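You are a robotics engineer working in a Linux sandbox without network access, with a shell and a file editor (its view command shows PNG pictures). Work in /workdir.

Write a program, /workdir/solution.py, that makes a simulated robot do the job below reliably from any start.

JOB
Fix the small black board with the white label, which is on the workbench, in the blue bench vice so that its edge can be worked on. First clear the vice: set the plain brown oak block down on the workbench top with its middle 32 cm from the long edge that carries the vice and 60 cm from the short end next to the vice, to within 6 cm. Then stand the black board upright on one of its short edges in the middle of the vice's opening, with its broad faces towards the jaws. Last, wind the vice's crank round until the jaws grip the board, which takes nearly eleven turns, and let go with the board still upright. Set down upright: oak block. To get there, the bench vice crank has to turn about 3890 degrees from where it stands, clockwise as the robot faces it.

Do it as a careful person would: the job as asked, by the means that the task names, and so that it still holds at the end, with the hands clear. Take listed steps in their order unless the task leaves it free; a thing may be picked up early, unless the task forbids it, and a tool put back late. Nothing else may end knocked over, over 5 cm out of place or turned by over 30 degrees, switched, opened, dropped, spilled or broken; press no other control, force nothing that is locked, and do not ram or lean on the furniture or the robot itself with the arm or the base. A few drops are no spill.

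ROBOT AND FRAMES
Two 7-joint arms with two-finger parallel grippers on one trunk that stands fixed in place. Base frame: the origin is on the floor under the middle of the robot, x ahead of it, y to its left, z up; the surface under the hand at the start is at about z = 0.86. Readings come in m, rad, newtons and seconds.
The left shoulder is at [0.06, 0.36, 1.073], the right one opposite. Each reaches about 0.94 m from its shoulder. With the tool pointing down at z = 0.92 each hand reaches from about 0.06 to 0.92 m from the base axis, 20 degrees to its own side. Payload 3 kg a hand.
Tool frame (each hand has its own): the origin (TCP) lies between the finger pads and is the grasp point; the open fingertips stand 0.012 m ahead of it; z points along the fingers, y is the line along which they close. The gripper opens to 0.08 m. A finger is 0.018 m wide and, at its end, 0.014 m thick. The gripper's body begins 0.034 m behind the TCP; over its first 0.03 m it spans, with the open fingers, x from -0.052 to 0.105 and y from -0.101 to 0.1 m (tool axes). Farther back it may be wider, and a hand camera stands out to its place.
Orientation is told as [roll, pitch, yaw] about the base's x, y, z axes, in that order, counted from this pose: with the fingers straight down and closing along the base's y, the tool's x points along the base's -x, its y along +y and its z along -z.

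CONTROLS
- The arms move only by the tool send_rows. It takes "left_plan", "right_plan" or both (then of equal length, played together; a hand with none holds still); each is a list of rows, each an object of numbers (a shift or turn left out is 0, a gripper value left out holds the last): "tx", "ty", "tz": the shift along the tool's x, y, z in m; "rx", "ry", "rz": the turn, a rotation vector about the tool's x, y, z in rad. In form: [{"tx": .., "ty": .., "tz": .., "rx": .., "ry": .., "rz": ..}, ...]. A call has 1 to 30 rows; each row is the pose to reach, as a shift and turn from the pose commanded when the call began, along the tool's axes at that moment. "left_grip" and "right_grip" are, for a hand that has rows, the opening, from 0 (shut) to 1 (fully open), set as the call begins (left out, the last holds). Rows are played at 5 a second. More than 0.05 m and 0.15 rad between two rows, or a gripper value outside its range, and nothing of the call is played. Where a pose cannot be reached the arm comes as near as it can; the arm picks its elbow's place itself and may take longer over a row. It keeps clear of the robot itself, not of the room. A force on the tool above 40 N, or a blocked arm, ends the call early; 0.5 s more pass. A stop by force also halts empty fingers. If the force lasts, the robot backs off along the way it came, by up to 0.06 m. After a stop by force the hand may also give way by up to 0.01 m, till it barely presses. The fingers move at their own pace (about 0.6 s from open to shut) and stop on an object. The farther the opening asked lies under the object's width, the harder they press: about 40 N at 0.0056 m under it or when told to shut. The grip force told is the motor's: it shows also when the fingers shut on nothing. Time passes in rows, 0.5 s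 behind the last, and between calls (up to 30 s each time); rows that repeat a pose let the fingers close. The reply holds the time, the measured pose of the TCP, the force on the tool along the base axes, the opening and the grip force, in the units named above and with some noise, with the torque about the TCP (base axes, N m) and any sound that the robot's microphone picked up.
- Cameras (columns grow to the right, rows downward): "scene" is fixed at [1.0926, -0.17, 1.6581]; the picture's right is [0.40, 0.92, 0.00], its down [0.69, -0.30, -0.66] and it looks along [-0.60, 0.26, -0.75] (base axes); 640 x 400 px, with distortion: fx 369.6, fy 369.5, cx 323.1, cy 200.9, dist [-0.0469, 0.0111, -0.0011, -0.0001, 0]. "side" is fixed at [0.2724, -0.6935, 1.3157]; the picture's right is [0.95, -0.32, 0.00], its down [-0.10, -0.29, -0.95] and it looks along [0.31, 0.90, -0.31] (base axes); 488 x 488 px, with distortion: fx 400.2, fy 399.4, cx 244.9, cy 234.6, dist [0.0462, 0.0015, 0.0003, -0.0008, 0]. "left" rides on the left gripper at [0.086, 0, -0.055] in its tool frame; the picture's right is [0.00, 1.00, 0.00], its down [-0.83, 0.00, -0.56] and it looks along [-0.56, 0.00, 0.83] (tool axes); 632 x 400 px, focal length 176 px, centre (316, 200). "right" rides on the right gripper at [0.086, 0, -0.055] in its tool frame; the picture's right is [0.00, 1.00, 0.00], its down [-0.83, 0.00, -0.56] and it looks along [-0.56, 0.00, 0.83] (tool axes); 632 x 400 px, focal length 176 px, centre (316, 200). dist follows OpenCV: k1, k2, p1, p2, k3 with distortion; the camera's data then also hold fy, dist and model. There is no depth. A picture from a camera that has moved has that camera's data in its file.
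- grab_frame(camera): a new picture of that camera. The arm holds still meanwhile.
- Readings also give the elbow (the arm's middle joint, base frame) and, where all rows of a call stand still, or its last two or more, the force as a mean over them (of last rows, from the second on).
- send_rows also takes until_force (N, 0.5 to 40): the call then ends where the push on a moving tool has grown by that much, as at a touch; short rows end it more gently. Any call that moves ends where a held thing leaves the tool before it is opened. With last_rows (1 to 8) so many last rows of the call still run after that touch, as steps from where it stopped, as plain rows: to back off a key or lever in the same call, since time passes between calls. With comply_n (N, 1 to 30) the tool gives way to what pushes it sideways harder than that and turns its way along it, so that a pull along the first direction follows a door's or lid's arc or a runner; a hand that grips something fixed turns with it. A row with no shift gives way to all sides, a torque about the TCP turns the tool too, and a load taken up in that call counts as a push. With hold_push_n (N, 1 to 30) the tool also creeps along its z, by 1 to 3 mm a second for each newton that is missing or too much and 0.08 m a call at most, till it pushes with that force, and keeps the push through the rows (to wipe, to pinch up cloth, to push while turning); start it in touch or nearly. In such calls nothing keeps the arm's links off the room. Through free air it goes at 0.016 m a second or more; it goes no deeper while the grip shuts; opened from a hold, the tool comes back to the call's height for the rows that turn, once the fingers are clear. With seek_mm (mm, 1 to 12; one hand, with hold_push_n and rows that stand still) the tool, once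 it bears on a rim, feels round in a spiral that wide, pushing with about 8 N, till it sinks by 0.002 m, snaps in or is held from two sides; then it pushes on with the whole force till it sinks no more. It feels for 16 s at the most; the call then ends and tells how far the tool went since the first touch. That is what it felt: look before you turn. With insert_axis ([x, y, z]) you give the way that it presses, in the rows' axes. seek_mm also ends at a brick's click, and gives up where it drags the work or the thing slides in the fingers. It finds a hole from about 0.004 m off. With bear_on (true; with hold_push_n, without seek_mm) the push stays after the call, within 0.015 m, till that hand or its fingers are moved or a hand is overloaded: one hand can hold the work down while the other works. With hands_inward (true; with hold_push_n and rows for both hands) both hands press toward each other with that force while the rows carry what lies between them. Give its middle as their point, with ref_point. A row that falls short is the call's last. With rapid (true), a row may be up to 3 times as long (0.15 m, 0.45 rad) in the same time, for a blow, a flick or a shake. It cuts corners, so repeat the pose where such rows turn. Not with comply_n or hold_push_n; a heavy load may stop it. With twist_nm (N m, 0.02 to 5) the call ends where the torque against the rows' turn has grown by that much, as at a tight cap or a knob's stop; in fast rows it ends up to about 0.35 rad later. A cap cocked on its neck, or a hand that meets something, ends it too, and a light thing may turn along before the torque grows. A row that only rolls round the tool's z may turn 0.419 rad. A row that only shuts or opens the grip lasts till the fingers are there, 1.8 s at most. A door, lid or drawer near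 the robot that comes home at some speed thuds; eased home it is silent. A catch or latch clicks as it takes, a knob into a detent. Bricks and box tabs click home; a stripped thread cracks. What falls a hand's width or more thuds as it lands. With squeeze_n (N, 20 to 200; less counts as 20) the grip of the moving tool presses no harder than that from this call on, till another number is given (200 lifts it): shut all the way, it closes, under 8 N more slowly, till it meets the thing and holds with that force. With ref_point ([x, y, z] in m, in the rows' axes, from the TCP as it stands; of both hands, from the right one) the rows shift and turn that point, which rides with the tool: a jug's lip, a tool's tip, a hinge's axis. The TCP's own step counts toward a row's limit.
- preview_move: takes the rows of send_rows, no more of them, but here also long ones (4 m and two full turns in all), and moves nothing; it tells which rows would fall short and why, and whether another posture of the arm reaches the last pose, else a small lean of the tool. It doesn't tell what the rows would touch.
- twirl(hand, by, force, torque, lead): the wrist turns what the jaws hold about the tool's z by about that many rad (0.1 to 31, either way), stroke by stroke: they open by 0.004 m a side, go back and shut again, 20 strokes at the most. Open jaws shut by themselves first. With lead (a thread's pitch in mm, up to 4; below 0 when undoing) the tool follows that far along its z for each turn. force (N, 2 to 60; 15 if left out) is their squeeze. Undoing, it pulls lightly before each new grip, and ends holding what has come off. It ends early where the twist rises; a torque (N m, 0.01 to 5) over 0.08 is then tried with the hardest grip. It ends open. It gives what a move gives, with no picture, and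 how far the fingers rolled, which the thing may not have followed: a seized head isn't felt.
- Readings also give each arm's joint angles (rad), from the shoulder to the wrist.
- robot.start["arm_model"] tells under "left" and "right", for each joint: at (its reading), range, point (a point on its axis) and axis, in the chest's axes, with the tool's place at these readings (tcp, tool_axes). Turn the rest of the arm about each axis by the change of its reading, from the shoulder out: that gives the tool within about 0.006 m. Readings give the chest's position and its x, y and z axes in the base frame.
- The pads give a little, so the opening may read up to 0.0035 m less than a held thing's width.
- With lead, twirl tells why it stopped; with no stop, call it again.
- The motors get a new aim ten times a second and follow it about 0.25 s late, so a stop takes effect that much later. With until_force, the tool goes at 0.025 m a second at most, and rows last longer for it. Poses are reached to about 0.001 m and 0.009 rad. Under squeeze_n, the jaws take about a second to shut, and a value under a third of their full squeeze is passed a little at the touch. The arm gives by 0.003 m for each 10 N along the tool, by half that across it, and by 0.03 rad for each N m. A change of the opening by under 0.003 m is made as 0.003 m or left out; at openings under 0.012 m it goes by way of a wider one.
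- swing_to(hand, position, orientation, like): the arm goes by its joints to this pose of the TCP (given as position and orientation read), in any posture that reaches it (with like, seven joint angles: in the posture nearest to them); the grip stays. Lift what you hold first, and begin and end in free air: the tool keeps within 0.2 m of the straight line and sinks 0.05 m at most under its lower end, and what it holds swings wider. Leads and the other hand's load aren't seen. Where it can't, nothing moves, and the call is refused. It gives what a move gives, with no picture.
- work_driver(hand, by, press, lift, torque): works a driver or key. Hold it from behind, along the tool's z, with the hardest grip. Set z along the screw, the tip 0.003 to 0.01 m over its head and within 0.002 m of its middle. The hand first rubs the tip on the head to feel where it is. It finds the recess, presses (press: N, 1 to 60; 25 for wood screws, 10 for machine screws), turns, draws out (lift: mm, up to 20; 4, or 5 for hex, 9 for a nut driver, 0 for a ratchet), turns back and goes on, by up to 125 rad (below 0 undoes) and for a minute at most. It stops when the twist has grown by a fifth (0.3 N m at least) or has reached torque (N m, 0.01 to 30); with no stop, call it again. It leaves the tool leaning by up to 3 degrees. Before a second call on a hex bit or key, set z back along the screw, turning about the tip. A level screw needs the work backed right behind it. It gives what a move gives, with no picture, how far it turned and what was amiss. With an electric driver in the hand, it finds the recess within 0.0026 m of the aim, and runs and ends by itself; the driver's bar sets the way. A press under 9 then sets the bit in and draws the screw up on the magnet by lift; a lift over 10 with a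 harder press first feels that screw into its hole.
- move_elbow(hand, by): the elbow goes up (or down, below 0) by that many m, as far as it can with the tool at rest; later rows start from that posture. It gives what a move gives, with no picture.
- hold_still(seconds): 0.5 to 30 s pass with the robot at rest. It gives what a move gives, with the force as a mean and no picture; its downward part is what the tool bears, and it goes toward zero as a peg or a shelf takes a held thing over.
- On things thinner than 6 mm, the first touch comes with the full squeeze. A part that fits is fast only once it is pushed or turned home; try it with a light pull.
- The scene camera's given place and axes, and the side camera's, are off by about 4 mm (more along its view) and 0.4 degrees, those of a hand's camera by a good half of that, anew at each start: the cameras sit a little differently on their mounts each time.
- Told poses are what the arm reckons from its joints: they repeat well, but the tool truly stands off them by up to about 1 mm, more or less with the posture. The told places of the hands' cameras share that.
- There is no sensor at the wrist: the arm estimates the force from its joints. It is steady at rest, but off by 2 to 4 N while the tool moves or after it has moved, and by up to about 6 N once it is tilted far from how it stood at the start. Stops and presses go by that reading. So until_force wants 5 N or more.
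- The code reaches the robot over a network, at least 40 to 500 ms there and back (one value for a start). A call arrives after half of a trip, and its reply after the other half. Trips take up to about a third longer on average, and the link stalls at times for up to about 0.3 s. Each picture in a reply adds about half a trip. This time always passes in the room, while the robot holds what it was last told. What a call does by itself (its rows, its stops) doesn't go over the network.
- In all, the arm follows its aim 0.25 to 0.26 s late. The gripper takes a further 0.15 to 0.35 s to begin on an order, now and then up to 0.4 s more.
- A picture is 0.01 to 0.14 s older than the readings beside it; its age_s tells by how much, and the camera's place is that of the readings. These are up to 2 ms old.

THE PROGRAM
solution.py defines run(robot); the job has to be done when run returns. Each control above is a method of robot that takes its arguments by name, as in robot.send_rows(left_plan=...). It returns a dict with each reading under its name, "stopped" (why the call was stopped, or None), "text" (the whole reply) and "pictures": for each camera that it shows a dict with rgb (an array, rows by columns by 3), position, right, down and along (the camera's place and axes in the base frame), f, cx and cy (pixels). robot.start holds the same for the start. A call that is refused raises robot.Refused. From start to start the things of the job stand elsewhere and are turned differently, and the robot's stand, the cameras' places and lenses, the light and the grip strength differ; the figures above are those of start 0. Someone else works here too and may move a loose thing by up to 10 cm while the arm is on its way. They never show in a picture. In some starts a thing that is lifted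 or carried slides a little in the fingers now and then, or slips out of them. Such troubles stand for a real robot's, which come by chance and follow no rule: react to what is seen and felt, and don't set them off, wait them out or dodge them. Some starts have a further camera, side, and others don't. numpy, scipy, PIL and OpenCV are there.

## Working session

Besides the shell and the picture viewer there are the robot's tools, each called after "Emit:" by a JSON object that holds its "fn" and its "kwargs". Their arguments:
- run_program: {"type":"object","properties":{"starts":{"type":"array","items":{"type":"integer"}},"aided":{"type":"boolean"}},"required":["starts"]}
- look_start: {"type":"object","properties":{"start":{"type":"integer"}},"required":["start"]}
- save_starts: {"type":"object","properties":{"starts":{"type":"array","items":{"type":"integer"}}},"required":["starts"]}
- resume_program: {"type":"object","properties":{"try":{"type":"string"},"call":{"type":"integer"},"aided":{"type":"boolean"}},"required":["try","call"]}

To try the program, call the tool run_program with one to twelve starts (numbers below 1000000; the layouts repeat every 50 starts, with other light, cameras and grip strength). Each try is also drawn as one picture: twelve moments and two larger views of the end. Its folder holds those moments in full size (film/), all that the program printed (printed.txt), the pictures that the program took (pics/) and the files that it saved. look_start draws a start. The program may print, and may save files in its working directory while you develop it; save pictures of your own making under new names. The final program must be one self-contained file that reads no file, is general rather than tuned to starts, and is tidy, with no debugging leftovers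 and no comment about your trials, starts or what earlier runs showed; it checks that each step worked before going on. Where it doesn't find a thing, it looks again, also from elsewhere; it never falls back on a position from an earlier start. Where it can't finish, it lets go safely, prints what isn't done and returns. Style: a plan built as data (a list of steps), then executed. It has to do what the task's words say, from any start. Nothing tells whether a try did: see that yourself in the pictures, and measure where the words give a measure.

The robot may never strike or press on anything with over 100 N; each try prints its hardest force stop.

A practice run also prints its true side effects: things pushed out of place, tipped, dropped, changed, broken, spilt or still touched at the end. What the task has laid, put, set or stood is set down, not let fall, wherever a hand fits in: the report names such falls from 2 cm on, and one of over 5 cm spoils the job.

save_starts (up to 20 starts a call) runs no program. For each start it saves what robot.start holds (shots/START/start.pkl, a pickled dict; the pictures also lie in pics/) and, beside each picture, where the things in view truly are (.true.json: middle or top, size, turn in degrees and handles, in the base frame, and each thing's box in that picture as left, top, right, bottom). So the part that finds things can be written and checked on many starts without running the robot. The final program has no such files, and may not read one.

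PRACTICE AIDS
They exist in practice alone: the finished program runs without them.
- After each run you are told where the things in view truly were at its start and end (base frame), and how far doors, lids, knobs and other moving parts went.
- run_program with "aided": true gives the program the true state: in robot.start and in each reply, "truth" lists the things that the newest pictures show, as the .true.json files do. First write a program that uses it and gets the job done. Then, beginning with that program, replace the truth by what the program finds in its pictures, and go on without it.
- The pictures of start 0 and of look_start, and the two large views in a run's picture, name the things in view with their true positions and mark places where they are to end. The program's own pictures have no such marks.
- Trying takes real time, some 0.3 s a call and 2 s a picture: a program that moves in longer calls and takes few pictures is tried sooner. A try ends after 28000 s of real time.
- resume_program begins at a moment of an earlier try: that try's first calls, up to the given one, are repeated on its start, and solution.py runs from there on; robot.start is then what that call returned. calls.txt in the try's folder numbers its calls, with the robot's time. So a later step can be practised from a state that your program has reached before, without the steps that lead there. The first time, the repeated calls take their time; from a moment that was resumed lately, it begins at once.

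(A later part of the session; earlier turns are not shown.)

```bash
cd /workdir; cat dev/parts/50_plan.py dev/parts/55_routes.py
```

```text
# ---------------------------------------------------------------- choosing arm, posture and route

Choice = namedtuple("Choice", "keys detail cost opening")
Route = namedtuple("Route", "arm posture keys detail score opening")


def finger_balls(opening):
    return np.array([(0, side * (opening / 2 + out), z, radius) for side in (-1, 1)
                     for out, z, radius in ((0.007, 0.003, 0.010), (0.012, -0.018, 0.012))])


class Planner:
    """Knows what stands in the room, and picks routes that suit the joints and keep clear."""

    def __init__(self, arms):
        self.arms = arms
        self.boxes = {"pedestal": PEDESTAL}
        self.tickets, self.failed_keys = count(), []

    def other(self, arm):
        return self.arms[arm is self.arms[0]]

    def gaps(self, centres, radii, ignore):
        """The least gap to the room, for each of a stack of sets of balls."""
        return np.min([(box.distance(centres) - radii).min(1) for name, box in self.boxes.items() if name not in ignore], 0)

    def finger_gaps(self, tools, opening, ignore):
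        """The same for the fingers at some poses; they may pass low over the bench and the vice."""
        balls = finger_balls(opening)
        centres, least = apply(tools, balls[:, :3]), np.inf
        for name, box in self.boxes.items():
            if name not in ignore:
                gaps, raised = (box.distance(centres + rise * Z) - balls[:, 3] for rise in (0, 0.01))
                over = (name in (*VICE, "bench")) & (gaps > 0.002) & (raised > gaps + 0.009)
                least = np.minimum(least, np.where(over, np.inf, gaps).min(1))
        return least

    def hand_gap(self, tool, opening, ignore):
        return min(self.gaps(apply(tool[None], HAND_BALLS[:, :3]), HAND_BALLS[:, 3], ignore)[0],
                   self.finger_gaps(tool[None], opening, ignore)[0])

    def clearance(self, arm, joints, other_joints, opening, ignore=()):
        """The least gap of an arm at each posture: to the other arm, to its own base and to the room."""
        centres, radii = arm.chain.balls(joints)
        moving, base = slice(0, -BASE_BALLS), slice(-BASE_BALLS, None)
        other_centres, other_radii = self.other(arm).chain.balls(other_joints[None])
        return np.min([ball_gaps(centres[:, moving], radii[moving], other_centres, other_radii),
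                       ball_gaps(centres[:, :-INNER_BALLS], radii[:-INNER_BALLS], centres[:, base], radii[base]),
                       self.gaps(centres[:, moving], radii[moving], ignore),
                       self.finger_gaps(arm.chain.forward(joints)[0], opening, ignore)], 0)

    def routes(self, choices, ignore=(), floor=-np.inf):
        """Clear ways for an arm to follow the key poses of one of the choices, the best first."""
        if not choices:
            return
        keys = np.array([choice.keys for choice in choices]).swapaxes(0, 1)
        paths = [keys[:1]]
        for starts, ends in zip(keys, keys[1:]):
            distance, angle = apart(starts, ends)
            paths.append(blend(starts, ends, round(max(1, distance.max() / 0.04, angle.max() / 0.2))))
        costs = np.array([choice.cost for choice in choices], float)
        for failed in self.failed_keys:
            distance, angle = apart(keys[1], failed)
            costs += 0.3 * ((distance < 0.008) & (angle < 8 * DEG))
        queue = [(costs[owner] - score, False, next(self.tickets), arm, track, choices[owner])
                 for arm in self.arms for owner, track, score in zip(*self.track(arm, np.concatenate(paths)))]
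        heapq.heapify(queue)
        while queue and -queue[0][0] > floor:
            cost, checked, ticket, arm, track, choice = heapq.heappop(queue)
            if checked:
                yield Route(arm, track[0], choice.keys, choice.detail, -cost, choice.opening)
            elif (gap := self.clearance(arm, track, PARKED, choice.opening, ignore).min()) > LEAST_GAP:
                heapq.heappush(queue, (cost + 20 * max(0, AMPLE_GAP - gap), True, ticket, arm, track, choice))

    def best_route(self, *arguments, **options):
        return next(self.routes(*arguments, **options), None)

    @staticmethod
    def track(arm, paths):
        """Follows paths (steps, n, 4, 4) from several postures; scores those that get through."""
        links = arm.chain
        seeds = np.concatenate([links.seeds(paths[0]), np.tile(arm.joints, (paths.shape[1], 1, 1))], 1)
        owners = np.repeat(np.arange(len(seeds)), seeds.shape[1])
        joints, miss = links.solve(paths[0, owners], seeds.reshape(-1, 7), 25, 0.2)
        tracks = joints[:, None]
        for goals in paths[1:]:
            owners, tracks = owners[miss < 0.001], tracks[miss < 0.001]
            if not len(owners):
                return owners, tracks, np.zeros(0)
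            joints, miss = links.solve(goals[owners], tracks[:, -1], 3)
            tracks = np.concatenate([tracks, joints[:, None]], 1)
        margin = np.minimum(tracks - links.low, links.high - tracks).min((1, 2))
        stride = np.abs(np.diff(tracks, axis=1)).max((1, 2))
        oddness = np.abs(tracks - HOME)[..., [2, 4]].max(1).sum(1)
        scores = 1.5 * np.minimum(margin, 0.35) - np.maximum(stride, 0.25) - 0.06 * oddness
        scores -= 0.03 * np.abs(tracks[:, 0] - arm.joints).max(1)
        good = (miss < 0.001) & (margin > 0.06) & (stride < 0.6)
        return owners[good], tracks[good], scores[good]

    def way(self, arm, goal):
        """Postures to swing through on the way to the goal posture."""
        start = arm.joints
        spread = np.random.default_rng(0).normal(size=(300, 7)) * np.linspace(0, 0.9, 300)[:, None]
        vias = np.clip((start + goal) / 2 + spread, arm.chain.low + 0.1, arm.chain.high - 0.1)
        lengths = np.linalg.norm(vias - start, axis=1) + np.linalg.norm(vias - goal, axis=1)
        part = np.linspace(0, 1, 15)[:, None]
        for via in vias[np.argsort(lengths)]:
            track = np.vstack([start + part * (via - start), via + part * (goal - via)])
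            gaps = self.clearance(arm, track, self.other(arm).joints, FULL_OPENING)
            from_ends = np.minimum(np.abs(track - start).max(1), np.abs(track - goal).max(1))
            if (gaps > np.minimum(min(gaps[0], gaps[-1]) - 0.003 + 0.08 * from_ends, 0.05)).all():
                corners = [start, goal] if np.allclose(via, (start + goal) / 2) else [start, via, goal]
                return [posture for a, b in zip(corners, corners[1:])
                        for posture in np.linspace(a, b, 2 + int(np.abs((b - a)[:6]).max() / 0.9))[1:]]
        raise Trouble(f"no clear way was found for the {arm.name} arm")

    def is_hemmed_in(self, arm):
        tips = apply(arm.pose, finger_balls(FULL_OPENING)[:, :3])
        return min(box.distance(tips).min() for box in self.boxes.values()) < 0.04

    def can_rise(self, box, ignore):
        """Whether a box can be lifted straight up."""
        return self.free_radius(box.corners()[:, None] + np.arange(0.01, 0.1, 0.005)[:, None] * Z, ignore).min() > -0.004

    def free_radius(self, points, ignore):
        """How far points just over the bench are from all that stands on it."""
        return np.min([box.distance(points) for name, box in self.boxes.items() if name not in ("bench", *ignore)], 0)

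    def room_for(self, box, ignore):
        outline = grid((-1, -0.5, 0, 0.5, 1), (-1, 0, 1), (-0.8,)) * box.half
        return self.free_radius(apply(box.pose, outline), ignore).min()

    def detours(self, start, goal, spots, ignore):
        """Points to pass through between two others, with both legs' lengths and the free radii along them."""
        vias, ends = np.vstack([(start + goal) / 2, spots]), np.array([start, goal])[:, None]
        legs = ends[:, None] + np.linspace(0, 1, 20)[:, None] * (vias - ends)[:, :, None]
        lengths = np.linalg.norm(vias - ends, axis=-1) + 0.005 * (np.arange(len(vias)) > 0)
        return vias, lengths, self.free_radius(legs, ignore)

    def slides(self, start, spots, ignore):
        """Those spots to which the board can be slid, each with a point to pass through and the way's length."""
        wanted = np.linalg.norm(BOARD.half) + 0.012
        least = min(wanted, self.free_radius(start[None], ignore)[0] - 0.001)
        spots = spots[self.free_radius(spots, ignore) > wanted]
        for goal in spots:
            vias, lengths, radii = self.detours(start, goal, spots, ignore)
            free = (radii[0].min(1) > least) & (radii[1].min(1) > wanted - 0.004)
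            if free.any():
                lengths = np.where(free, lengths.sum(0), np.inf)
                yield vias[lengths.argmin()], goal, lengths.min()

    def load_way(self, start, goal, spots, ignore):
        """Points for a load's middle: round other things where it can be, and as low as is clear of them."""
        start, goal = (np.array([*end[:2], spots[0, 2]]) for end in (start, goal))
        vias, lengths, radii = self.detours(start, goal, spots, ignore)
        best = (lengths * (1 + 3 * (radii < LOAD_RADIUS).mean(-1))).sum(0).argmin()
        marks = np.cumsum([0, *lengths[:, best] + 1e-6])
        points = np.transpose([np.interp(np.linspace(0, marks[-1], 10), marks, values)
                               for values in np.transpose([start, vias[best], goal])])
        points[:, 2] = BENCH_HEIGHT
        heights = np.arange(LOAD_RADIUS, 0.3, 0.004)
        blocked = self.free_radius(points[:, None] + heights[:, None] * Z, ignore) < LOAD_RADIUS
        return points + ndimage.maximum_filter1d((blocked * heights).max(1, initial=LOAD_RADIUS), 3)[:, None] * Z


# ---------------------------------------------------------------- key poses of the motions

Carry = namedtuple("Carry", "hold goal way spin")


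def up(pose, height):
    return shift(z=height) @ pose


def back(pose, distance):
    return pose @ shift(z=-distance)


def level(position, yaw):
    return shift(*position) @ turn(Z, yaw)


def placed(positions, turns):
    """All the poses that have one of the positions and one of the turns."""
    poses = np.repeat(np.array(turns)[:, None], len(positions), 1)
    poses[..., :3, 3] = positions
    return poses.reshape(-1, 4, 4)


def level_poses(positions, yaws):
    return placed(positions, [turn(Z, yaw) for yaw in yaws])


def yaw_of(pose):
    return heading(pose[:3, 0])


def above(pose, distance):
    """The tool raised as straight as its open fingers let it, with a thing between them."""
    rise = pose[2, :3] * (1, 0, 1)
    return pose @ shift(*distance * rise / np.linalg.norm(rise))


def standing(vice):
    """The board upright in the middle of the open jaws."""
    return vice @ shift(z=SLIDE_TOP + BOARD.half[0]) @ LIES[1]


def facing_away(pose):
    """How far a box's top points away from the robot, which makes it hard to get at from that side."""
    return pose[:2, 2] @ pose[:2, 3]


def middle_holds():
    """The tool in the oak block's frame, across its width from above."""
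    return [end @ shift(z=0.008) @ lean(tilt) for end in SYMMETRIES[:2] for tilt in np.radians([-20, 0, 15, 30])]


def end_holds(box, rolls, tilts, flips=(0, 180), insets=(0.015,)):
    """The tool in a box's frame, near either end: across its y or, rolled, across its z, leaning over that end."""
    holds = []
    for end, roll, tilt, flip, inset in product(SYMMETRIES[:2], rolls, tilts, flips, insets):
        side = max(box.half[1 if roll % 180 else 2] - 0.012, 0.008) if abs(tilt) < 60 else 0
        holds.append(end @ turn(X, roll * DEG) @ shift(box.half[0] - inset, 0, side)
                     @ lean(-tilt * DEG) @ turn(Z, flip * DEG))
    return holds


def width_in(hold, box):
    return 2 * np.abs(hold[:3, 1]) @ box.half


def opening_for(hold, box):
    return min(width_in(hold, box) + 0.026, FULL_OPENING)


def slant(tool):
    return np.arccos(np.clip(-tool[2, 2], -1, 1))


def top_of(box):
    """The middle of a box's uppermost face."""
    axis = np.abs(box.pose[2, :3]).argmax()
    return place(box.pose) + box.pose[:3, axis] * np.copysign(box.half[axis], box.pose[2, axis])


def carry_keys(start, hold, goal, way, spin):
    """Stand off, grasp, lift, follow the way while turning the load, set it down and draw away."""
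    grasp, rest = start @ hold, goal @ hold
    first, last = tool_angles(grasp), tool_angles(rest)
    change = np.append((last - first)[:2], spin + wrap(last[2] - first[2] - spin))
    tools = [tool_pose(point, first + part * change) @ shift(*-place(inverse(hold)))
             for point, part in zip(way[1:-1], np.linspace(0, 1, len(way) - 1)[1:])]
    lifted, over = up(grasp, way[0, 2] - start[2, 3]), up(rest, way[-1, 2] - goal[2, 3])
    return [above(grasp, 0.075), grasp, lifted, *tools, over, rest, above(back(rest, 0.035), 0.07)]


def carries(box, holds, goals, way, cost=lambda goal: 0.0):
    """Choices for taking a box along a way, with the hand pointing more or less down at both ends."""
    options = []
    for hold, (goal, extra) in product(holds, zip(goals, map(cost, goals))):
        grasp, rest = box.pose @ hold, goal @ hold
        if max(slant(grasp), slant(rest)) < STEEPEST_SLANT and abs(rest[2, 1]) < 0.3:
            spin = wrap(tool_angles(rest)[2] - tool_angles(grasp)[2])
            for spin in [spin, spin - np.copysign(2 * np.pi, spin)][:1 + (abs(spin) > 100 * DEG)]:
                carry, effort = Carry(hold, goal, way, spin), slant(grasp) + slant(rest) + abs(spin)
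                options.append(Choice(carry_keys(box.pose, *carry), carry, extra + 0.04 * effort, opening_for(hold, box)))
    return options


def slide_keys(top, stations, facing, tilt, short):
    """Stand off, set the fingertips on a thing's top, take it through the stations and lift off."""
    tip = 0.012 * np.cos(tilt) + 0.009 * abs(np.sin(tilt))
    hold = turn(Z, facing) @ shift(-short * np.sign(tilt), 0, tip) @ lean(tilt)
    keys = [up(station, top[2] - station[2, 3]) @ hold for station in (level(top, yaw_of(stations[0])), *stations)]
    return [back(keys[0], 0.07), *keys, up(keys[-1], 0.10)]


def slide_choices(top, stations, opening):
    return choices(lambda *detail: slide_keys(top, *detail), [stations], np.arange(18) * 20 * DEG,
                   np.radians([-45, -36, -27, -15, 0, 15, 25]), (0, 0.02)[:1 + (opening > 0)], opening=opening,
                   cost=lambda stations, facing, tilt, short: 0.2 * abs(tilt) + 3 * short)


def crank_pose(vice, phase):
    """The crank's frame; the phase grows clockwise as the robot sees it."""
    return vice @ shift(z=CRANK_HEIGHT) @ turn(X, phase)


def on_handle(vice, phase, roll, tilt, flip):
    """The tool across the crank's handle, rolled about the handle by an angle counted like the phase."""
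    return crank_pose(vice, phase) @ shift(CRANK_GRIP_X, -CRANK_RADIUS) @ turn(X, roll - phase) @ lean(tilt) @ turn(Z, flip)


def crank_keys(vice, phase, span, roll, tilt, flip):
    """Stand off, then one turn in strokes; the hand rolls with the handle and back between strokes."""
    keys = [on_handle(vice, phase + (stroke + part) * span, roll + part * span, tilt, flip)
            for stroke in range(round(2 * np.pi / abs(span))) for part in (0, 0.5, 1)]
    return [back(keys[0], 0.06), *keys]


def view_keys(point, distance, facing, tilt):
    """The tool placed so that its camera has the point in the clear upper middle of its picture."""
    tool = level(point, facing) @ lean(tilt)
    return [tool @ shift(*-(HAND_CAMERA + distance * CLEAR_SIGHT))] * 2


def choices(build, *ranges, cost=lambda *detail: 0.0, opening=FULL_OPENING):
    return [Choice(build(*detail), detail, cost(*detail), opening) for detail in product(*ranges)]
```

```bash
cd /workdir; cat dev/parts/70_job.py | head -300
```

```text
# ---------------------------------------------------------------- the job

class Job:
    """What is known about the scene, and the actions that the plan is made of."""

    def __init__(self, robot):
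        readings = dict(robot.start)
        self.arms = [Arm(robot, readings, name) for name in HANDS]
        self.planner = Planner(self.arms)
        self.poses, self.last_poses, self.doubts = dict.fromkeys(THINGS), {}, {}
        self.sight = Sight(self.arms, self.poses)
        self.first_pictures = readings["pictures"]
        self.vice = self.screw = self.bench = self.oak_goal = self.route = None
        self.phase = self.wound = 0.0
        self.searched, self.laid, self.slides_tried = set(), set(), 0
        self.tight = self.checked = self.parked = False

    # ------------------------------------------------------------ moving about

    def swing(self, arm, posture, goal=None):
        way = self.planner.way(arm, posture)
        poses = arm.chain.forward(np.array(way))[0]
        if goal is not None:
            poses[-1] = goal
        for posture, pose in zip(way, poses):
            arm.swing(posture, pose)

    def park(self, arm):
        if np.abs(arm.joints - PARKED).max() > 0.25:
            self.swing(arm, PARKED)

    def enter(self, route):
        """Bring the route's arm to its first key pose, with the other arm out of the way."""
        if route is None:
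            raise Trouble("no arm has a clear way for this")
        self.route = route
        self.park(self.planner.other(route.arm))
        self.swing(route.arm, route.posture, route.keys[0])
        if route.arm.opening < FULL_OPENING - 0.003:
            route.arm.grip(FULL_OPENING)
        return route.arm

    # ------------------------------------------------------------ looking

    def view(self, point, distance, side, slant):
        """Take a hand's camera to look at a point, as nearly as it can from a side and at a slant."""
        facing = yaw_of(self.vice) + side
        options = choices(lambda aside, tilt: view_keys(point, distance, facing + aside, slant + tilt),
                          np.radians([0, -25, 25, -45, 45, -90, 90]), np.radians([0, 20, 40]),
                          cost=lambda aside, tilt: 0.4 * abs(aside) + 0.5 * tilt)
        return self.sight.look(self.enter(self.planner.best_route(options)).name)

    def jaw_travel(self):
        return SCREW_LEAD * self.wound / (2 * np.pi)

    def note_vice(self, vice):
        self.vice = vice
        closed = vice @ shift(self.jaw_travel())
        parts = {name: box.at(closed if name in MOVING_PARTS else vice) for name, box in VICE.items()}
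        self.sight.vice_boxes = list(parts.values())
        self.planner.boxes.update(parts)
        self.planner.boxes.update({name: box.at(crank_pose(vice, self.phase)) for name, box in CRANK.items()})

    def note(self, thing, pose):
        self.poses[thing] = self.last_poses[thing] = pose
        self.planner.boxes[thing] = THINGS[thing].at(pose)

    def forget(self, thing):
        self.poses[thing] = None

    def map_clutter(self, view):
        known = self.sight.vice_boxes + [box.grown(0.005) for box in self.sight.thing_boxes()]
        view.hide_behind(known)
        self.bench.update(view, known)

    def sees(self, thing, view):
        """Whether a picture shows a loose thing where it should be; if so, its exact pose is noted."""
        pose = self.sight.check(thing, view)
        if pose is not None:
            self.note(thing, pose)
            self.map_clutter(view)
        return pose is not None

    def search(self, thing):
        """Look for a loose thing round its last place, then all over the bench, from up to three sides."""
        self.forget(thing)
        self.searched.add(thing)
        points = list(self.bench.points(SEARCH_PLACES))
        if thing in self.last_poses:
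            points.insert(0, np.minimum(place(self.last_poses[thing]), (np.inf, np.inf, BENCH_HEIGHT + 0.1)))
        for point in points:
            views, best = [], LEAST_FIT
            for viewpoint in VIEWPOINTS:
                with suppress(Trouble):
                    views.append(self.view(point, *viewpoint))
                    score, pose = self.sight.find(thing, views, self.vice, point)
                    if score > LEAST_FIT and score > self.needed_score(thing, pose, len(views)):
                        self.note(thing, max(pose @ SYMMETRIES, key=lambda alike: alike[2, 2]))
                        return self.map_clutter(views[0])
                    if score > best:
                        best, point = score, place(pose)
        raise Trouble(f"the {thing} is nowhere to be seen")

    def needed_score(self, thing, pose, pictures):
        """One picture will do for a thing that lies free on its base, and one that may lean on something takes three."""
        if pictures > 2:
            return FAIR_FIT
        lies_free = self.planner.room_for(THINGS[thing].at(pose), [thing, "clutter"]) > 0
        return SURE_FIT if lies_free and (pictures > 1 or pose[2, 2] > 0.98) else np.inf

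    def verify(self, thing, *views):
        """Make sure of a loose thing's pose: in the given pictures, else in new ones, else by a search."""
        point = place(self.poses[thing])
        new_views = (self.view(point, *viewpoint) for viewpoint in VIEWPOINTS[1:])
        with suppress(Trouble):
            if any(self.sees(thing, view) for view in chain(views, new_views)):
                return
        self.search(thing)

    def confirm(self, thing, arm):
        """Look again from where the arm stands, in case the thing has been moved; if doubted and found there again, it has not."""
        doubted = self.doubts.pop(thing, None)
        found_again = doubted is not None and np.linalg.norm(doubted - place(self.poses[thing])) < 0.008
        if not self.sees(thing, self.sight.look(arm.name)) and not found_again:
            self.doubts[thing] = place(self.poses[thing])
            self.forget(thing)
            raise Trouble(f"the {thing} does not show where it was")

    # ------------------------------------------------------------ holding things

    def box(self, thing):
        return THINGS[thing].at(self.poses[thing])

    def load_way(self, start, goal, ignore):
        """A way for a load that makes no detour by the bench's edge."""
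        return self.planner.load_way(start, goal, self.bench.points(WORK_PLACES[WORK_PLACES[:, 0] > 0.18], 0.01), ignore)

    def free_holds(self, thing):
        """All kinds of holds on a thing in any attitude for which the hand has room, the roomiest first."""
        box = self.box(thing)
        holds = end_holds(box, (0, 90, 180, 270), (-20, 0, 20, 35, 45, 55, 70, 90), insets=(0.015, 0.03, 0.05))
        holds = [hold for hold in holds if slant(box.pose @ hold) < STEEPEST_SLANT and abs((box.pose @ hold)[2, 1]) < 0.7
                 and apply(inverse(hold), THINGS[thing].corners())[:, 2].min() > -FINGER_LENGTH]
        gaps = np.array([self.planner.hand_gap(box.pose @ hold, opening_for(hold, box), [thing]) for hold in holds])
        return [holds[index] for index in np.argsort(-gaps) if gaps[index] > LEAST_GAP and self.planner.can_rise(box, [thing])]

    def carry(self, thing, route):
        """Take a thing up, carry it along the route and set it down; if that fails, take it back."""
        arm, carry = self.enter(route), route.detail
        self.confirm(thing, arm)
        box = self.box(thing)
        _, grasp, *way, _, _ = carry_keys(box.pose, *carry)
        self.forget(thing)
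        self.laid.discard(thing)
        self.take(arm, thing, grasp, route.opening, width_in(carry.hold, box))
        hold, width = inverse(box.pose) @ arm.pose, arm.opening
        try:
            arm.move(way[0], step=0.015)
            arm.move(*way[1:], step=0.025)
            self.set_down(arm, thing, carry, hold)
        except Trouble:
            if arm.opening > width - 0.005:
                nearest = apart(np.array(way), arm.pose)[0].argmin()
                if not arm.play(densify([arm.aim, *way[nearest::-1]], 0.02, ROW_TURN)):
                    arm.touch(up(grasp, -0.02), step=0.005)
            self.note(thing, arm.pose @ inverse(hold))
            self.forget(thing)
            raise
        self.note(thing, carry.goal)
        self.laid.add(thing)
        arm.grip(route.opening)
        arm.move(up(arm.aim, 0.002), above(back(arm.aim, 0.035), 0.07), step=0.015)
        self.verify(thing, self.sight.look(arm.name))

    @staticmethod
    def take(arm, thing, grasp, opening, width):
        """Come down round a thing by feel and shut the fingers."""
        on_bench = grasp[2, 3] < BENCH_HEIGHT + 0.02
        arm.move(above(grasp, 0.065), opening=opening)
        met = arm.touch(above(grasp, 0.01), 10.0, 0.005) or arm.touch(above(grasp, -0.012 * on_bench))
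        if met != on_bench or arm.pose[2, 3] > grasp[2, 3] + 0.008:
            raise Trouble(f"the fingers did not come down freely round the {thing}")
        if on_bench:
            arm.move(up(arm.aim, 0.001))
        arm.grip(0.0)
        if abs(arm.opening - width) > 0.005:
            raise Trouble(f"the fingers shut to {arm.opening * 1000:.0f} mm instead of on the {thing}")

    def set_down(self, arm, thing, carry, hold):
        """Lower a load until it is felt to stand. The board topples easily, so its seat in the fingers is measured."""
        width, is_board = arm.opening, thing == "black board"
        for _ in range(3):
            hold = self.sight.held(arm, hold) if is_board else hold
            rest = carry.goal @ hold
            if self.planner.hand_gap(rest, width, [thing]) < 0:
                raise Trouble(f"the {thing} has slid too far in the fingers")
            arm.move(up(rest, carry.way[-1, 2] - carry.goal[2, 3]))
            touched = arm.touch(up(rest, 0.035), step=0.005) or arm.touch(up(rest, -0.02))
            if arm.opening < width - 0.005:
                raise Trouble(f"the {thing} slipped out")
            if touched and arm.pose[2, 3] < rest[2, 3] + (0.006 if is_board else 0.04):
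                return
            arm.move(up(rest, carry.way[-1, 2] - carry.goal[2, 3]), step=0.015)
        raise Trouble(f"the {thing} was not felt to stand at the right height")

    def let_go(self):
        """After trouble: open the fingers, draw away, and prefer another route next time."""
        if self.route:
            self.planner.failed_keys.append(self.route.keys[1])
        for arm in self.arms:
            arm.aim = arm.pose
            if arm.opening < 0.01:
                arm.play(densify([arm.aim, up(arm.aim, 0.04)], 0.015, ROW_TURN))
            if arm.opening < FULL_OPENING - 0.003:
                arm.grip(min(arm.opening + 0.03, FULL_OPENING))
            if self.planner.is_hemmed_in(arm):
                arm.play(densify([arm.aim, above(back(arm.aim, 0.01), 0.07)], 0.015, ROW_TURN))
            arm.aim = arm.pose

    def set_aside(self, thing, lies):
        """Take a thing to a free place: carry it, to rest in the first of some lies that can be reached, or drag it."""
        box, spots, holds = self.box(thing), self.bench.points(WORK_PLACES, 0.01), self.free_holds(thing)
        room = np.min([self.planner.free_radius(spots, [thing]),
                       *(other.distance(spots) / 2 for other in self.sight.thing_boxes(but=thing))], 0)
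        nearby = spots[np.argsort(np.linalg.norm(spots - place(box.pose), axis=1) - 5 * np.minimum(room, 0.11))[:12:3]]
        for lie in lies:
            fitting, options = [hold for hold in holds if slant(lie @ hold) < STEEPEST_SLANT][:24], []
            for spot in nearby:
                middle = [*spot[:2], BENCH_HEIGHT + np.abs(lie[2, :3]) @ box.half]
                goals = level_poses([middle], np.radians(np.arange(0, 360, 60))) @ lie
                options += carries(box, fitting, goals, self.load_way(place(box.pose), spot, [thing]), facing_away)
            if route := self.planner.best_route(options, [thing]):
                return self.carry(thing, route)
        self.drag(thing, spots)

    def drag(self, thing, spots):
        """Draw a thing that the fingers cannot get round towards the middle of the work places."""
        top = top_of(self.box(thing))
        ways = [way for way in self.planner.slides(np.array([*top[:2], spots[0, 2]]), spots, [thing]) if way[2] > 0.07]
        ways.sort(key=lambda way: way[2] + 1.5 * np.linalg.norm(way[1] - spots.mean(0)))
        options = [choice for via, goal, _ in ways[:12] for choice in slide_choices(top, [shift(*via), shift(*goal)], 0.0)]
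        if route := self.planner.best_route(options, [thing]):
            return self.slide(thing, route)
        self.forget(thing)
        raise Trouble(f"no arm has a clear way to the {thing}")

    def slide(self, thing, route):
        """Draw a thing over the bench with the fingertips."""
        arm = self.enter(route)
        self.confirm(thing, arm)
        _, contact, *stations, _ = slide_keys(top_of(self.box(thing)), *route.detail)
        self.forget(thing)
        arm.move(up(contact, 0.04), opening=route.opening)
        if not arm.touch(up(contact, -0.012)):
            raise Trouble(f"the fingertips did not meet the {thing}")
        down = (-Z @ arm.aim[:3, :3]).tolist()
        stations = [up(station, arm.aim[2, 3] - contact[2, 3]) for station in stations]
        stopped = arm.play(densify([arm.aim, *stations], 0.01, 0.07), hold_push_n=8, insert_axis=down)
        arm.aim = arm.pose
        if stopped:
            raise Trouble(f"sliding the {thing} was stopped ({stopped})")
        self.note(thing, stations[-1] @ inverse(contact) @ self.last_poses[thing])
        self.forget(thing)
        arm.move(up(arm.aim, 0.10), step=0.02)
        self.search(thing)

    # ------------------------------------------------------------ the survey

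    def survey(self):
        """Find the vice roughly in the first pictures, then measure it and the bench from close by."""
        views = {camera: self.sight.admit(camera, picture) for camera, picture in self.first_pictures.items()}
        self.first_pictures = {}
        if not views:
            for arm in self.arms:
                arm.play(densify([arm.aim, up(arm.aim, 0.02) @ turn(Z, 0.3)], 0.02, ROW_TURN))
            views = {camera: self.sight.look(camera) for camera in ("scene", *HANDS)}
        vice = self.sight.find_vice(list(views.values()))
        if vice is None:
            raise Trouble("the vice does not show")
        self.note_vice(vice)
        self.planner.boxes["bench"] = Bench(vice, -0.1, 1.0).box
        self.note("oak block", vice @ shift(z=JAW_TOP + OAK.half[2]))
        view = self.view(place(vice @ shift(-0.02)), *VIEWPOINTS[0])
        vice = self.sight.measure_vice(view, vice)
        self.phase = self.sight.crank_phase([view, *map(views.get, HANDS)], vice, np.radians(np.arange(-180, 180, 2)))
        self.note_vice(vice)
        self.bench = self.sight.measure_bench(view, vice)
        self.planner.boxes.update(bench=self.bench.box, clutter=self.bench)
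        self.note("oak block", vice @ shift(z=JAW_TOP + OAK.half[2]))
        self.verify("oak block", view)
        self.search("black board")
        for hand in HANDS:
            self.map_clutter(views[hand])
        self.oak_goal = self.bench.points([(OAK_FROM_EDGE, OAK_FROM_END)], OAK.half[2])[0]

    # ------------------------------------------------------------ the oak block

    def move_oak(self):
```

```bash
cd /workdir; cat dev/parts/70_job.py | tail -n +301; cat dev/t_fall.py; cat /tmp/b.py
```

```text
        if self.poses["oak block"] is None:
            self.search("oak block")
        elif not (route := self.plan_oak()):
            self.set_aside("oak block", [LIES[0], LIES[1], LIES[1] @ SYMMETRIES[1]])
        elif slide := self.plan_making_way(route.detail.goal):
            self.slides_tried += 1
            self.slide("black board", slide)
        else:
            self.carry("oak block", route)
        if "oak block" in self.searched:
            self.tell_top()

    def tell_top(self):
        """The oak block may have tumbled: look at the faces that may be its top."""
        alike, grains = self.poses["oak block"] @ SYMMETRIES[::2], [0.0, 0.0]
        for index, oak in enumerate(alike):
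            if oak[2, 2] > -0.5:
                side, tilt = (0.0, -15 * DEG) if oak[2, 2] > 0.9 else (heading(-oak[:3, 2]) - yaw_of(self.vice), 25 * DEG)
                with suppress(Trouble):
                    view = self.view(place(oak @ shift(z=OAK.half[2])), 0.21, side, tilt)
                    grains[index] = self.sight.top_grain(view, oak)
        self.note("oak block", alike[np.argmax(grains)])

    def plan_making_way(self, goal):
        """A route that slides the board away, if the oak block at its goal would keep the hands from it."""
        if not self.board_lies_flat():
            return None
        self.planner.boxes["oak's place"] = OAK.at(goal)
        route = None if self.can_take_board(["oak block"]) else self.plan_slide(["oak's place"], ["oak block"])
        del self.planner.boxes["oak's place"]
        return route

    def plan_oak(self):
        oak, ignore = self.box("oak block"), ["oak block"]
        nudges = [np.zeros(3), *(0.025 * turn(Z, angle)[:3, 0] for angle in np.arange(8) * 45 * DEG)]
        goals = level_poses(self.oak_goal + nudges, yaw_of(self.vice) + np.arange(8) * 45 * DEG)
        way = self.load_way(place(oak.pose), self.oak_goal, ignore)

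        def cost(goal):
            room = self.planner.room_for(OAK.at(goal), ignore)
            return 4 * np.linalg.norm(place(goal) - self.oak_goal) + 30 * max(0, 0.04 - room)

        if oak.pose[2, 2] > 0.9 and (route := self.planner.best_route(carries(oak, middle_holds(), goals, way, cost), ignore)):
            return route
        holds = [hold for hold in self.free_holds("oak block") if slant(hold) < STEEPEST_SLANT and abs(hold[2, 1]) < 0.3]
        return self.planner.best_route(carries(oak, holds[:12], goals, way, cost), ignore)

    # ------------------------------------------------------------ the board

    def stand_board(self):
        if self.poses["black board"] is None:
            self.search("black board")
        elif not self.jaws_are_open():
            self.tight = self.checked = False
            self.forget("black board")
            self.work_crank(-STROKE, self.jaws_are_open)
        elif route := self.plan_pick():
            self.carry("black board", route)
        elif self.board_lies_flat() and (route := self.plan_slide()):
            self.slides_tried += 1
            self.slide("black board", route)
        elif self.board_lies_flat() and self.can_take_board(["oak block"]):
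            self.set_aside("oak block", [LIES[0]])
        else:
            self.slides_tried += 1
            self.set_aside("black board", [LIES[0], SYMMETRIES[2], LIES[1], LIES[1] @ SYMMETRIES[1]])

    def can_take_board(self, absent):
        return bool(self.plan_pick(absent) or self.plan_slide(absent, absent))

    def plan_pick(self, absent=()):
        """A route that stands the board in the vice, as if some boxes were absent."""
        board, ignore = self.box("black board"), ["black board", *absent]
        holds = end_holds(BOARD, (0, 180), (34, 40, 46)) if self.board_lies_flat() else self.free_holds("black board")
        way = self.load_way(place(board.pose), place(self.vice), ignore)
        options = carries(board, holds, standing(self.vice) @ SYMMETRIES, way)
        return self.planner.best_route(options, ignore, floor=-0.33 - 0.15 * self.slides_tried)

    def plan_slide(self, absent=(), absent_later=()):
        """A route that slides the board to where it can be picked up later, as if some boxes were absent."""
        board, ignore, later = self.box("black board"), ["black board", *absent], ["black board", *absent_later]
        spots, yaw = self.bench.points(WORK_PLACES, BOARD.half[2]), yaw_of(board.pose)
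        picks, holds, goals = [], end_holds(BOARD, [0], [40], [0]), standing(self.vice) @ SYMMETRIES[:2]
        for via, spot, length in self.planner.slides(place(board.pose), spots, ignore):
            way = self.load_way(spot, place(self.vice), later)
            for spin in np.radians([-90, -60, -30, 0, 30, 60]):
                stations = [level(via, yaw), level(spot, yaw + spin)]
                if self.planner.room_for(BOARD.at(stations[-1]), later) > 0.03:
                    picks += [pick._replace(detail=stations, cost=pick.cost + 0.7 * length + 0.08 * abs(spin))
                              for pick in carries(BOARD.at(stations[-1]), holds, goals, way)]
        tried = set()
        for pick in self.planner.routes(picks, later, floor=-0.8):
            if id(pick.detail) not in tried and len(tried) < 25:
                tried.add(id(pick.detail))
                options = slide_choices(top_of(board), pick.detail, SLIDE_OPENING)
                if route := self.planner.best_route(options, ignore, floor=-0.65):
                    return route
        return None

    # ------------------------------------------------------------ the crank

    def wind(self):
        _, aside, _ = place(inverse(self.vice) @ self.poses["black board"])
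        self.forget("black board")
        self.work_crank(STROKE, self.crank_is_tight)
        self.note("black board", standing(self.vice @ shift(HALF_OPENING - BOARD.half[2], aside)))

    def plan_crank(self, span):
        """A route on which an arm can take the crank all round in strokes."""
        self.planner.boxes["sweep"] = CRANK_SWEEP.at(self.vice)
        options = choices(lambda *hold: crank_keys(self.vice, self.phase, span, *hold),
                          np.radians(np.arange(-135, 136, 15)), np.radians([45, 60, 75, 90]), (0, np.pi),
                          opening=CRANK_OPENING)
        route = self.planner.best_route(options, CRANK)
        del self.planner.boxes["sweep"]
        return route

    def work_crank(self, span, is_done):
        """Find the crank's handle and take it round in strokes until a check is met."""
        route = self.plan_crank(span)
        arm, self.screw = self.enter(route), self.vice
        phases = self.phase + np.radians(np.arange(-25, 25))
        self.phase = self.sight.crank_phase([self.sight.look(arm.name)], self.vice, phases)
        grasp = on_handle(self.screw, self.phase, *route.detail)
        arm.move(back(grasp, 0.06), opening=0.05)
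        try:
            if arm.touch(grasp, 10.0):
                raise Trouble("a finger met the crank's handle end-on")
            while not is_done():
                self.stroke(arm, span, *route.detail)
        finally:
            arm.aim = arm.pose
            arm.grip(0.05)
            arm.play(densify([arm.aim, back(arm.aim, 0.06)], 0.015, ROW_TURN))
            self.note_vice(self.vice)

    def stroke(self, arm, span, roll, *hold):
        """Grip the handle and take it round by a span, near the end by feel; then let go and roll back."""
        if span > 0 and self.wound > WIND_ANGLE + np.pi:
            raise Trouble("the jaws have closed on nothing")
        arm.play([arm.aim], 0.0)
        if abs(arm.opening - HANDLE_WIDTH) > 0.004:
            raise Trouble(f"the fingers shut to {arm.opening * 1000:.0f} mm instead of on the crank's handle")
        by_feel = span > 0 and self.wound + span > WIND_ANGLE - 90 * DEG
        parts = np.linspace(0, span, 25 if by_feel else 9)
        stopped = arm.play([on_handle(self.screw, self.phase + part, roll + part, *hold) for part in parts[1:]],
                           **({"until_force": TIGHTENING_FORCE} if by_feel else {}))
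        _, across, over = place(inverse(crank_pose(self.screw, self.phase)) @ arm.pose)
        turned = np.arctan2(-over, -across) if stopped else span
        self.phase, self.wound = self.phase + turned, self.wound + turned
        if stopped and (not by_feel or self.wound < WIND_ANGLE - 40 * DEG or arm.opening < HANDLE_WIDTH / 2):
            raise Trouble(f"the crank was stopped after {self.wound / DEG:.0f} degrees ({stopped})")
        self.tight = bool(stopped)
        if not stopped:
            # The hand gives way to the crank, which shows where the screw truly lies.
            outward = -crank_pose(self.screw, self.phase)[:3, 1]
            self.screw = shift(*0.4 * (np.hypot(across, over) - CRANK_RADIUS) * outward) @ self.screw
            return_way = [on_handle(self.screw, self.phase, roll + part, *hold) for part in np.linspace(span, 0, 9)[1:]]
            arm.play([arm.aim] * 3 + return_way, CRANK_OPENING)

    def inspect(self):
        """A last look at the board and at the oak block."""
        for thing in ("black board", "oak block"):
            self.verify(thing)
        self.checked = True

    def finish(self):
        for arm in self.arms:
            self.park(arm)
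        self.parked = True

    # ------------------------------------------------------------ the checks

    def is_surveyed(self):
        return self.oak_goal is not None

    def oak_is_placed(self):
        oak = self.poses["oak block"]
        return ("oak block" in self.laid and oak is not None and oak[2, 2] > 0.98
                and np.linalg.norm(place(oak) - self.oak_goal) < OAK_TOLERANCE)

    def board_lies_flat(self):
        board = self.poses["black board"]
        return board is not None and abs(board[2, 2]) > 0.995 and board[2, 3] < BENCH_HEIGHT + BOARD.half[2] + 0.004

    def board_is_standing(self):
        if self.poses["black board"] is None or "black board" not in self.laid:
            return False
        board = inverse(self.vice) @ self.poses["black board"]
        return abs(board[2, 0]) > 0.99 and abs(board[0, 2]) > 0.95 and abs(board[1, 3]) < 0.012 and abs(board[0, 3]) < 0.04

    def jaws_are_open(self):
        return self.wound < 1.5 * STROKE

    def crank_is_tight(self):
        return self.tight

    def is_inspected(self):
        return self.checked

    def hands_are_clear(self):
        return self.parked


Step = namedtuple("Step", "aim action is_done")
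PLAN = [
    Step("find the vice, the bench's edges and the things", Job.survey, Job.is_surveyed),
    Step("set the oak block down at its place", Job.move_oak, Job.oak_is_placed),
    Step("stand the black board in the vice", Job.stand_board, Job.board_is_standing),
    Step("wind the crank until the jaws grip the board", Job.wind, Job.crank_is_tight),
    Step("look over the work", Job.inspect, Job.is_inspected),
    Step("take the hands clear", Job.finish, Job.hands_are_clear),
]


def run(robot):
    """Works at the first step of the plan that is not yet seen to be done, until none is left."""
    job, setbacks = Job(robot), 0
    for actions in count():
        pending = [step for step in PLAN if not step.is_done(job)]
        if not pending:
            return print("The board stands gripped in the vice, and the oak block is at its place.")
        if actions == MOST_ACTIONS or setbacks == MOST_SETBACKS:
            return print("Not done:", "; ".join(step.aim for step in pending))
        print("Step:", pending[0].aim)
        try:
            pending[0].action(job)
            setbacks = 0
        except (Trouble, robot.Refused) as trouble:
            print("Trouble:", trouble)
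            job.let_go()
            setbacks += 1
import sys; sys.path.insert(0,'/workdir/dev')
from t_plan import *
seed,n=int(sys.argv[1]),int(sys.argv[2]); rng=np.random.default_rng(seed)
L={'side':LIES[2],'side2':LIES[2]@SYMMETRIES[2],'down':SYMMETRIES[2],'end':LIES[1],'up':LIES[0]}
while n:
    i=int(rng.integers(40)); name=rng.choice(list(L),p=[.25,.25,.25,.1,.15]); lie=L[name]
    x,y=rng.uniform(-0.05,0.36),rng.uniform(-0.48,0.1)
    j,V=job_for(i,oak=level((x,y,np.abs(lie[2,:3])@OAK.half),rng.uniform(0,6.3))@lie)
    if j.planner.room_for(j.box('oak block'),['oak block'])<0.002 or j.planner.free_radius(place(j.poses['oak block'])[None],['oak block'])[0]<0.02: continue
    n-=1; t=time.time(); ok,txt=simulate(j,V,6,True)
    print('OK  ' if ok else 'FAIL',i,name,'(%.2f,%.2f)'%(x,y),txt.count('|')+1,'%.0fs'%(time.time()-t),'' if ok and txt.count('|')<3 else txt,flush=True)
import sys; sys.path.insert(0,'/workdir/dev')
from t_plan import *
oak=level((0.23,-0.42,0.03),0)
B={'lean in':shift(0.006,-0.003,0.105)@turn(Y,-35*DEG),'lean in2':shift(-0.006,0.003,0.105)@turn(Y,35*DEG),'edge':level((0.126,-0.102,0.035),26*DEG)@LIES[2],
 'edge2':level((0.0,-0.10,0.035),5*DEG)@LIES[2],'end':level((0.05,-0.11,0.05),80*DEG)@LIES[1],'leanout':shift(0.05,-0.085,0.045)@turn(Z,90*DEG)@turn(Y,-55*DEG),
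 'foot':shift(0.03,-0.10,0.015)@turn(Z,90*DEG)@turn(Y,-9*DEG),'ontop':level((0.0,0.0,0.128),10*DEG),'flat in':level((0,-0.01,0.078),90*DEG),'edge in':level((0.01,0,0.105),80*DEG)@LIES[2]}
for i in map(int,sys.argv[1:]):
    for n,b in B.items():
        t=time.time(); print(i,n,*simulate(*job_for(i,b,oak),most=4),'%.0fs'%(time.time()-t),flush=True)
```

```bash
cd /workdir; cat dev/t_plan.py; cat dev/ed.py; cat build.sh; cat lg.sh; ls runs
```

```text
import sys; sys.path.insert(0,'/workdir/dev')
from data import *
def job_for(i,board=None,oak=None):
    s,T=cm.load(i); V=cm.vframe(T)
    class Rb: start={**s,'pictures':{}}
    j=Job(Rb); j.note_vice(V); j.bench=Bench(V,-0.09,0.18); j.planner.boxes.update(bench=j.bench.box)
    j.note('black board',cm.bframe(T['finish sample']) if board is None else V@board); j.note('oak block',V@(shift(0,0,0.15) if oak is None else oak))
    j.oak_goal=j.bench.points([(0.32,0.6)],0.03)[0]
    j.planner.boxes['drawer']=Box.spanning((-0.05,0.17),(-0.625,-0.535),(0,0.05)).at(V)
    j.planner.boxes['mallet']=Box.spanning((0.40,0.48),(-0.42,-0.10),(0,0.058)).at(V)
    return j,V
def simulate(j,V,most=8,only_oak=False):
    out=[]
    def carry(thing,r):
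        g=inverse(V)@r.detail.goal; sl=[round(np.degrees(np.arccos(-k[2,2]))) for k in (r.keys[1],r.keys[-2])]
        out.append('%s %s %.2f sl%s spin%d ->%s%s'%(thing[:3],r.arm.name[0],r.score,sl,r.detail.spin/DEG,(100*place(g)).round().astype(int),'' if abs(g[2,2])>.9 else 'E' if abs(g[2,0])>.9 else 'S')); j.note(thing,r.detail.goal); j.laid.add(thing)
    def slide(thing,r):
        way=r.detail[0]; out.append('%s %s %.2f ->%s'%('SLIDE' if r.opening else 'DRAG',r.arm.name[0],r.score,(100*place(inverse(V)@way[-1]))[:2].round().astype(int)))
        P=j.poses[thing]
        if r.opening or abs(P[2,:3]).max()<0.98 or P[2,3]>0.92: j.note(thing,up(way[-1],0.86+THINGS[thing].half[2]-way[-1][2,3]))
        else: j.note(thing,shift(*(place(way[-1])-place(P))*(1,1,0))@P)
    j.carry,j.slide=carry,slide
    for _ in range(most):
        try:
            if not j.oak_is_placed(): j.move_oak()
            elif not only_oak and not j.board_is_standing(): j.stand_board()
            else: return True,' | '.join(out)
        except Trouble as t: out.append('FAIL '+str(t)); break
    return False,' | '.join(out)
if __name__=='__main__':
    for i in map(int,sys.argv[1:]):
        t=time.time(); print(i,*simulate(*job_for(i)),'%.0fs'%(time.time()-t),flush=True)
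import glob
FILES=sorted(glob.glob('/workdir/dev/parts/*.py'))+['/workdir/dev/hooks.py','/workdir/dev/drops.py','/workdir/dev/data.py']
def _where(text):
    hits=[f for f in FILES if text in open(f).read()]
    if not hits: print('!! MISSING',repr(text[:70]))
    return hits[:1]
def sub(old,new,count=1):
    for f in _where(old):
        s=open(f).read(); open(f,'w').write(s.replace(old,new,count))
def between(a,b,new):
    for f in _where(a):
        s=open(f).read(); i=s.index(a); j=s.index(b,i) if b else len(s); open(f,'w').write(s[:i]+new+s[j:])
#!/bin/bash
# build.sh final | dev | nocrank | drops N_OAK N_BOARD SEED
cd /workdir
cat dev/parts/*.py > solution.py
[ "$1" = dev ] && { echo "SKIP_CRANK = False"; cat dev/hooks.py; } >> solution.py
[ "$1" = nocrank ] && { echo "SKIP_CRANK = True"; cat dev/hooks.py; } >> solution.py
[ "$1" = drops ] && { echo "SKIP_CRANK = True; N_OAK, N_BOARD, SEED = $2, $3, $4"; cat dev/hooks.py dev/drops.py; } >> solution.py
python -c "import ast;ast.parse(open('solution.py').read())" && wc -l solution.py
#!/bin/bash
sed 's/np.float64//g; s/array//g; s/  */ /g; s/\[ /[/g; s/ \]/]/g; s/\.\([] ,]\)/\1/g; s/\(\.[0-9]\)\([] ,]\)/\2/g; s/ up / u/; s/ fit / f/; s/| truth /T/; s/route //; s/score //' runs/$1/log.txt | grep -v 'Step:\| vice \| bench \| stroke \|   stop\|view/\|injected' | cut -c1-${W:-120} | sed -n "${2:-1},${3:-200}p"
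003_start2
004_start2
005_start2
006_start2
007_start2
008_start0
008_start14
008_start30
008_start7
008_start8
008_start9
009_start0
009_start1
009_start2
009_start3
010_start13
010_start23
010_start4
010_start5
011_start10
011_start11
011_start12
011_start15
011_start16
011_start17
011_start23
011_start6
012_start18
012_start19
012_start20
012_start21
013_start24
013_start25
013_start26
014_start27
014_start28
014_start29
014_start30
014_start31
014_start32
```

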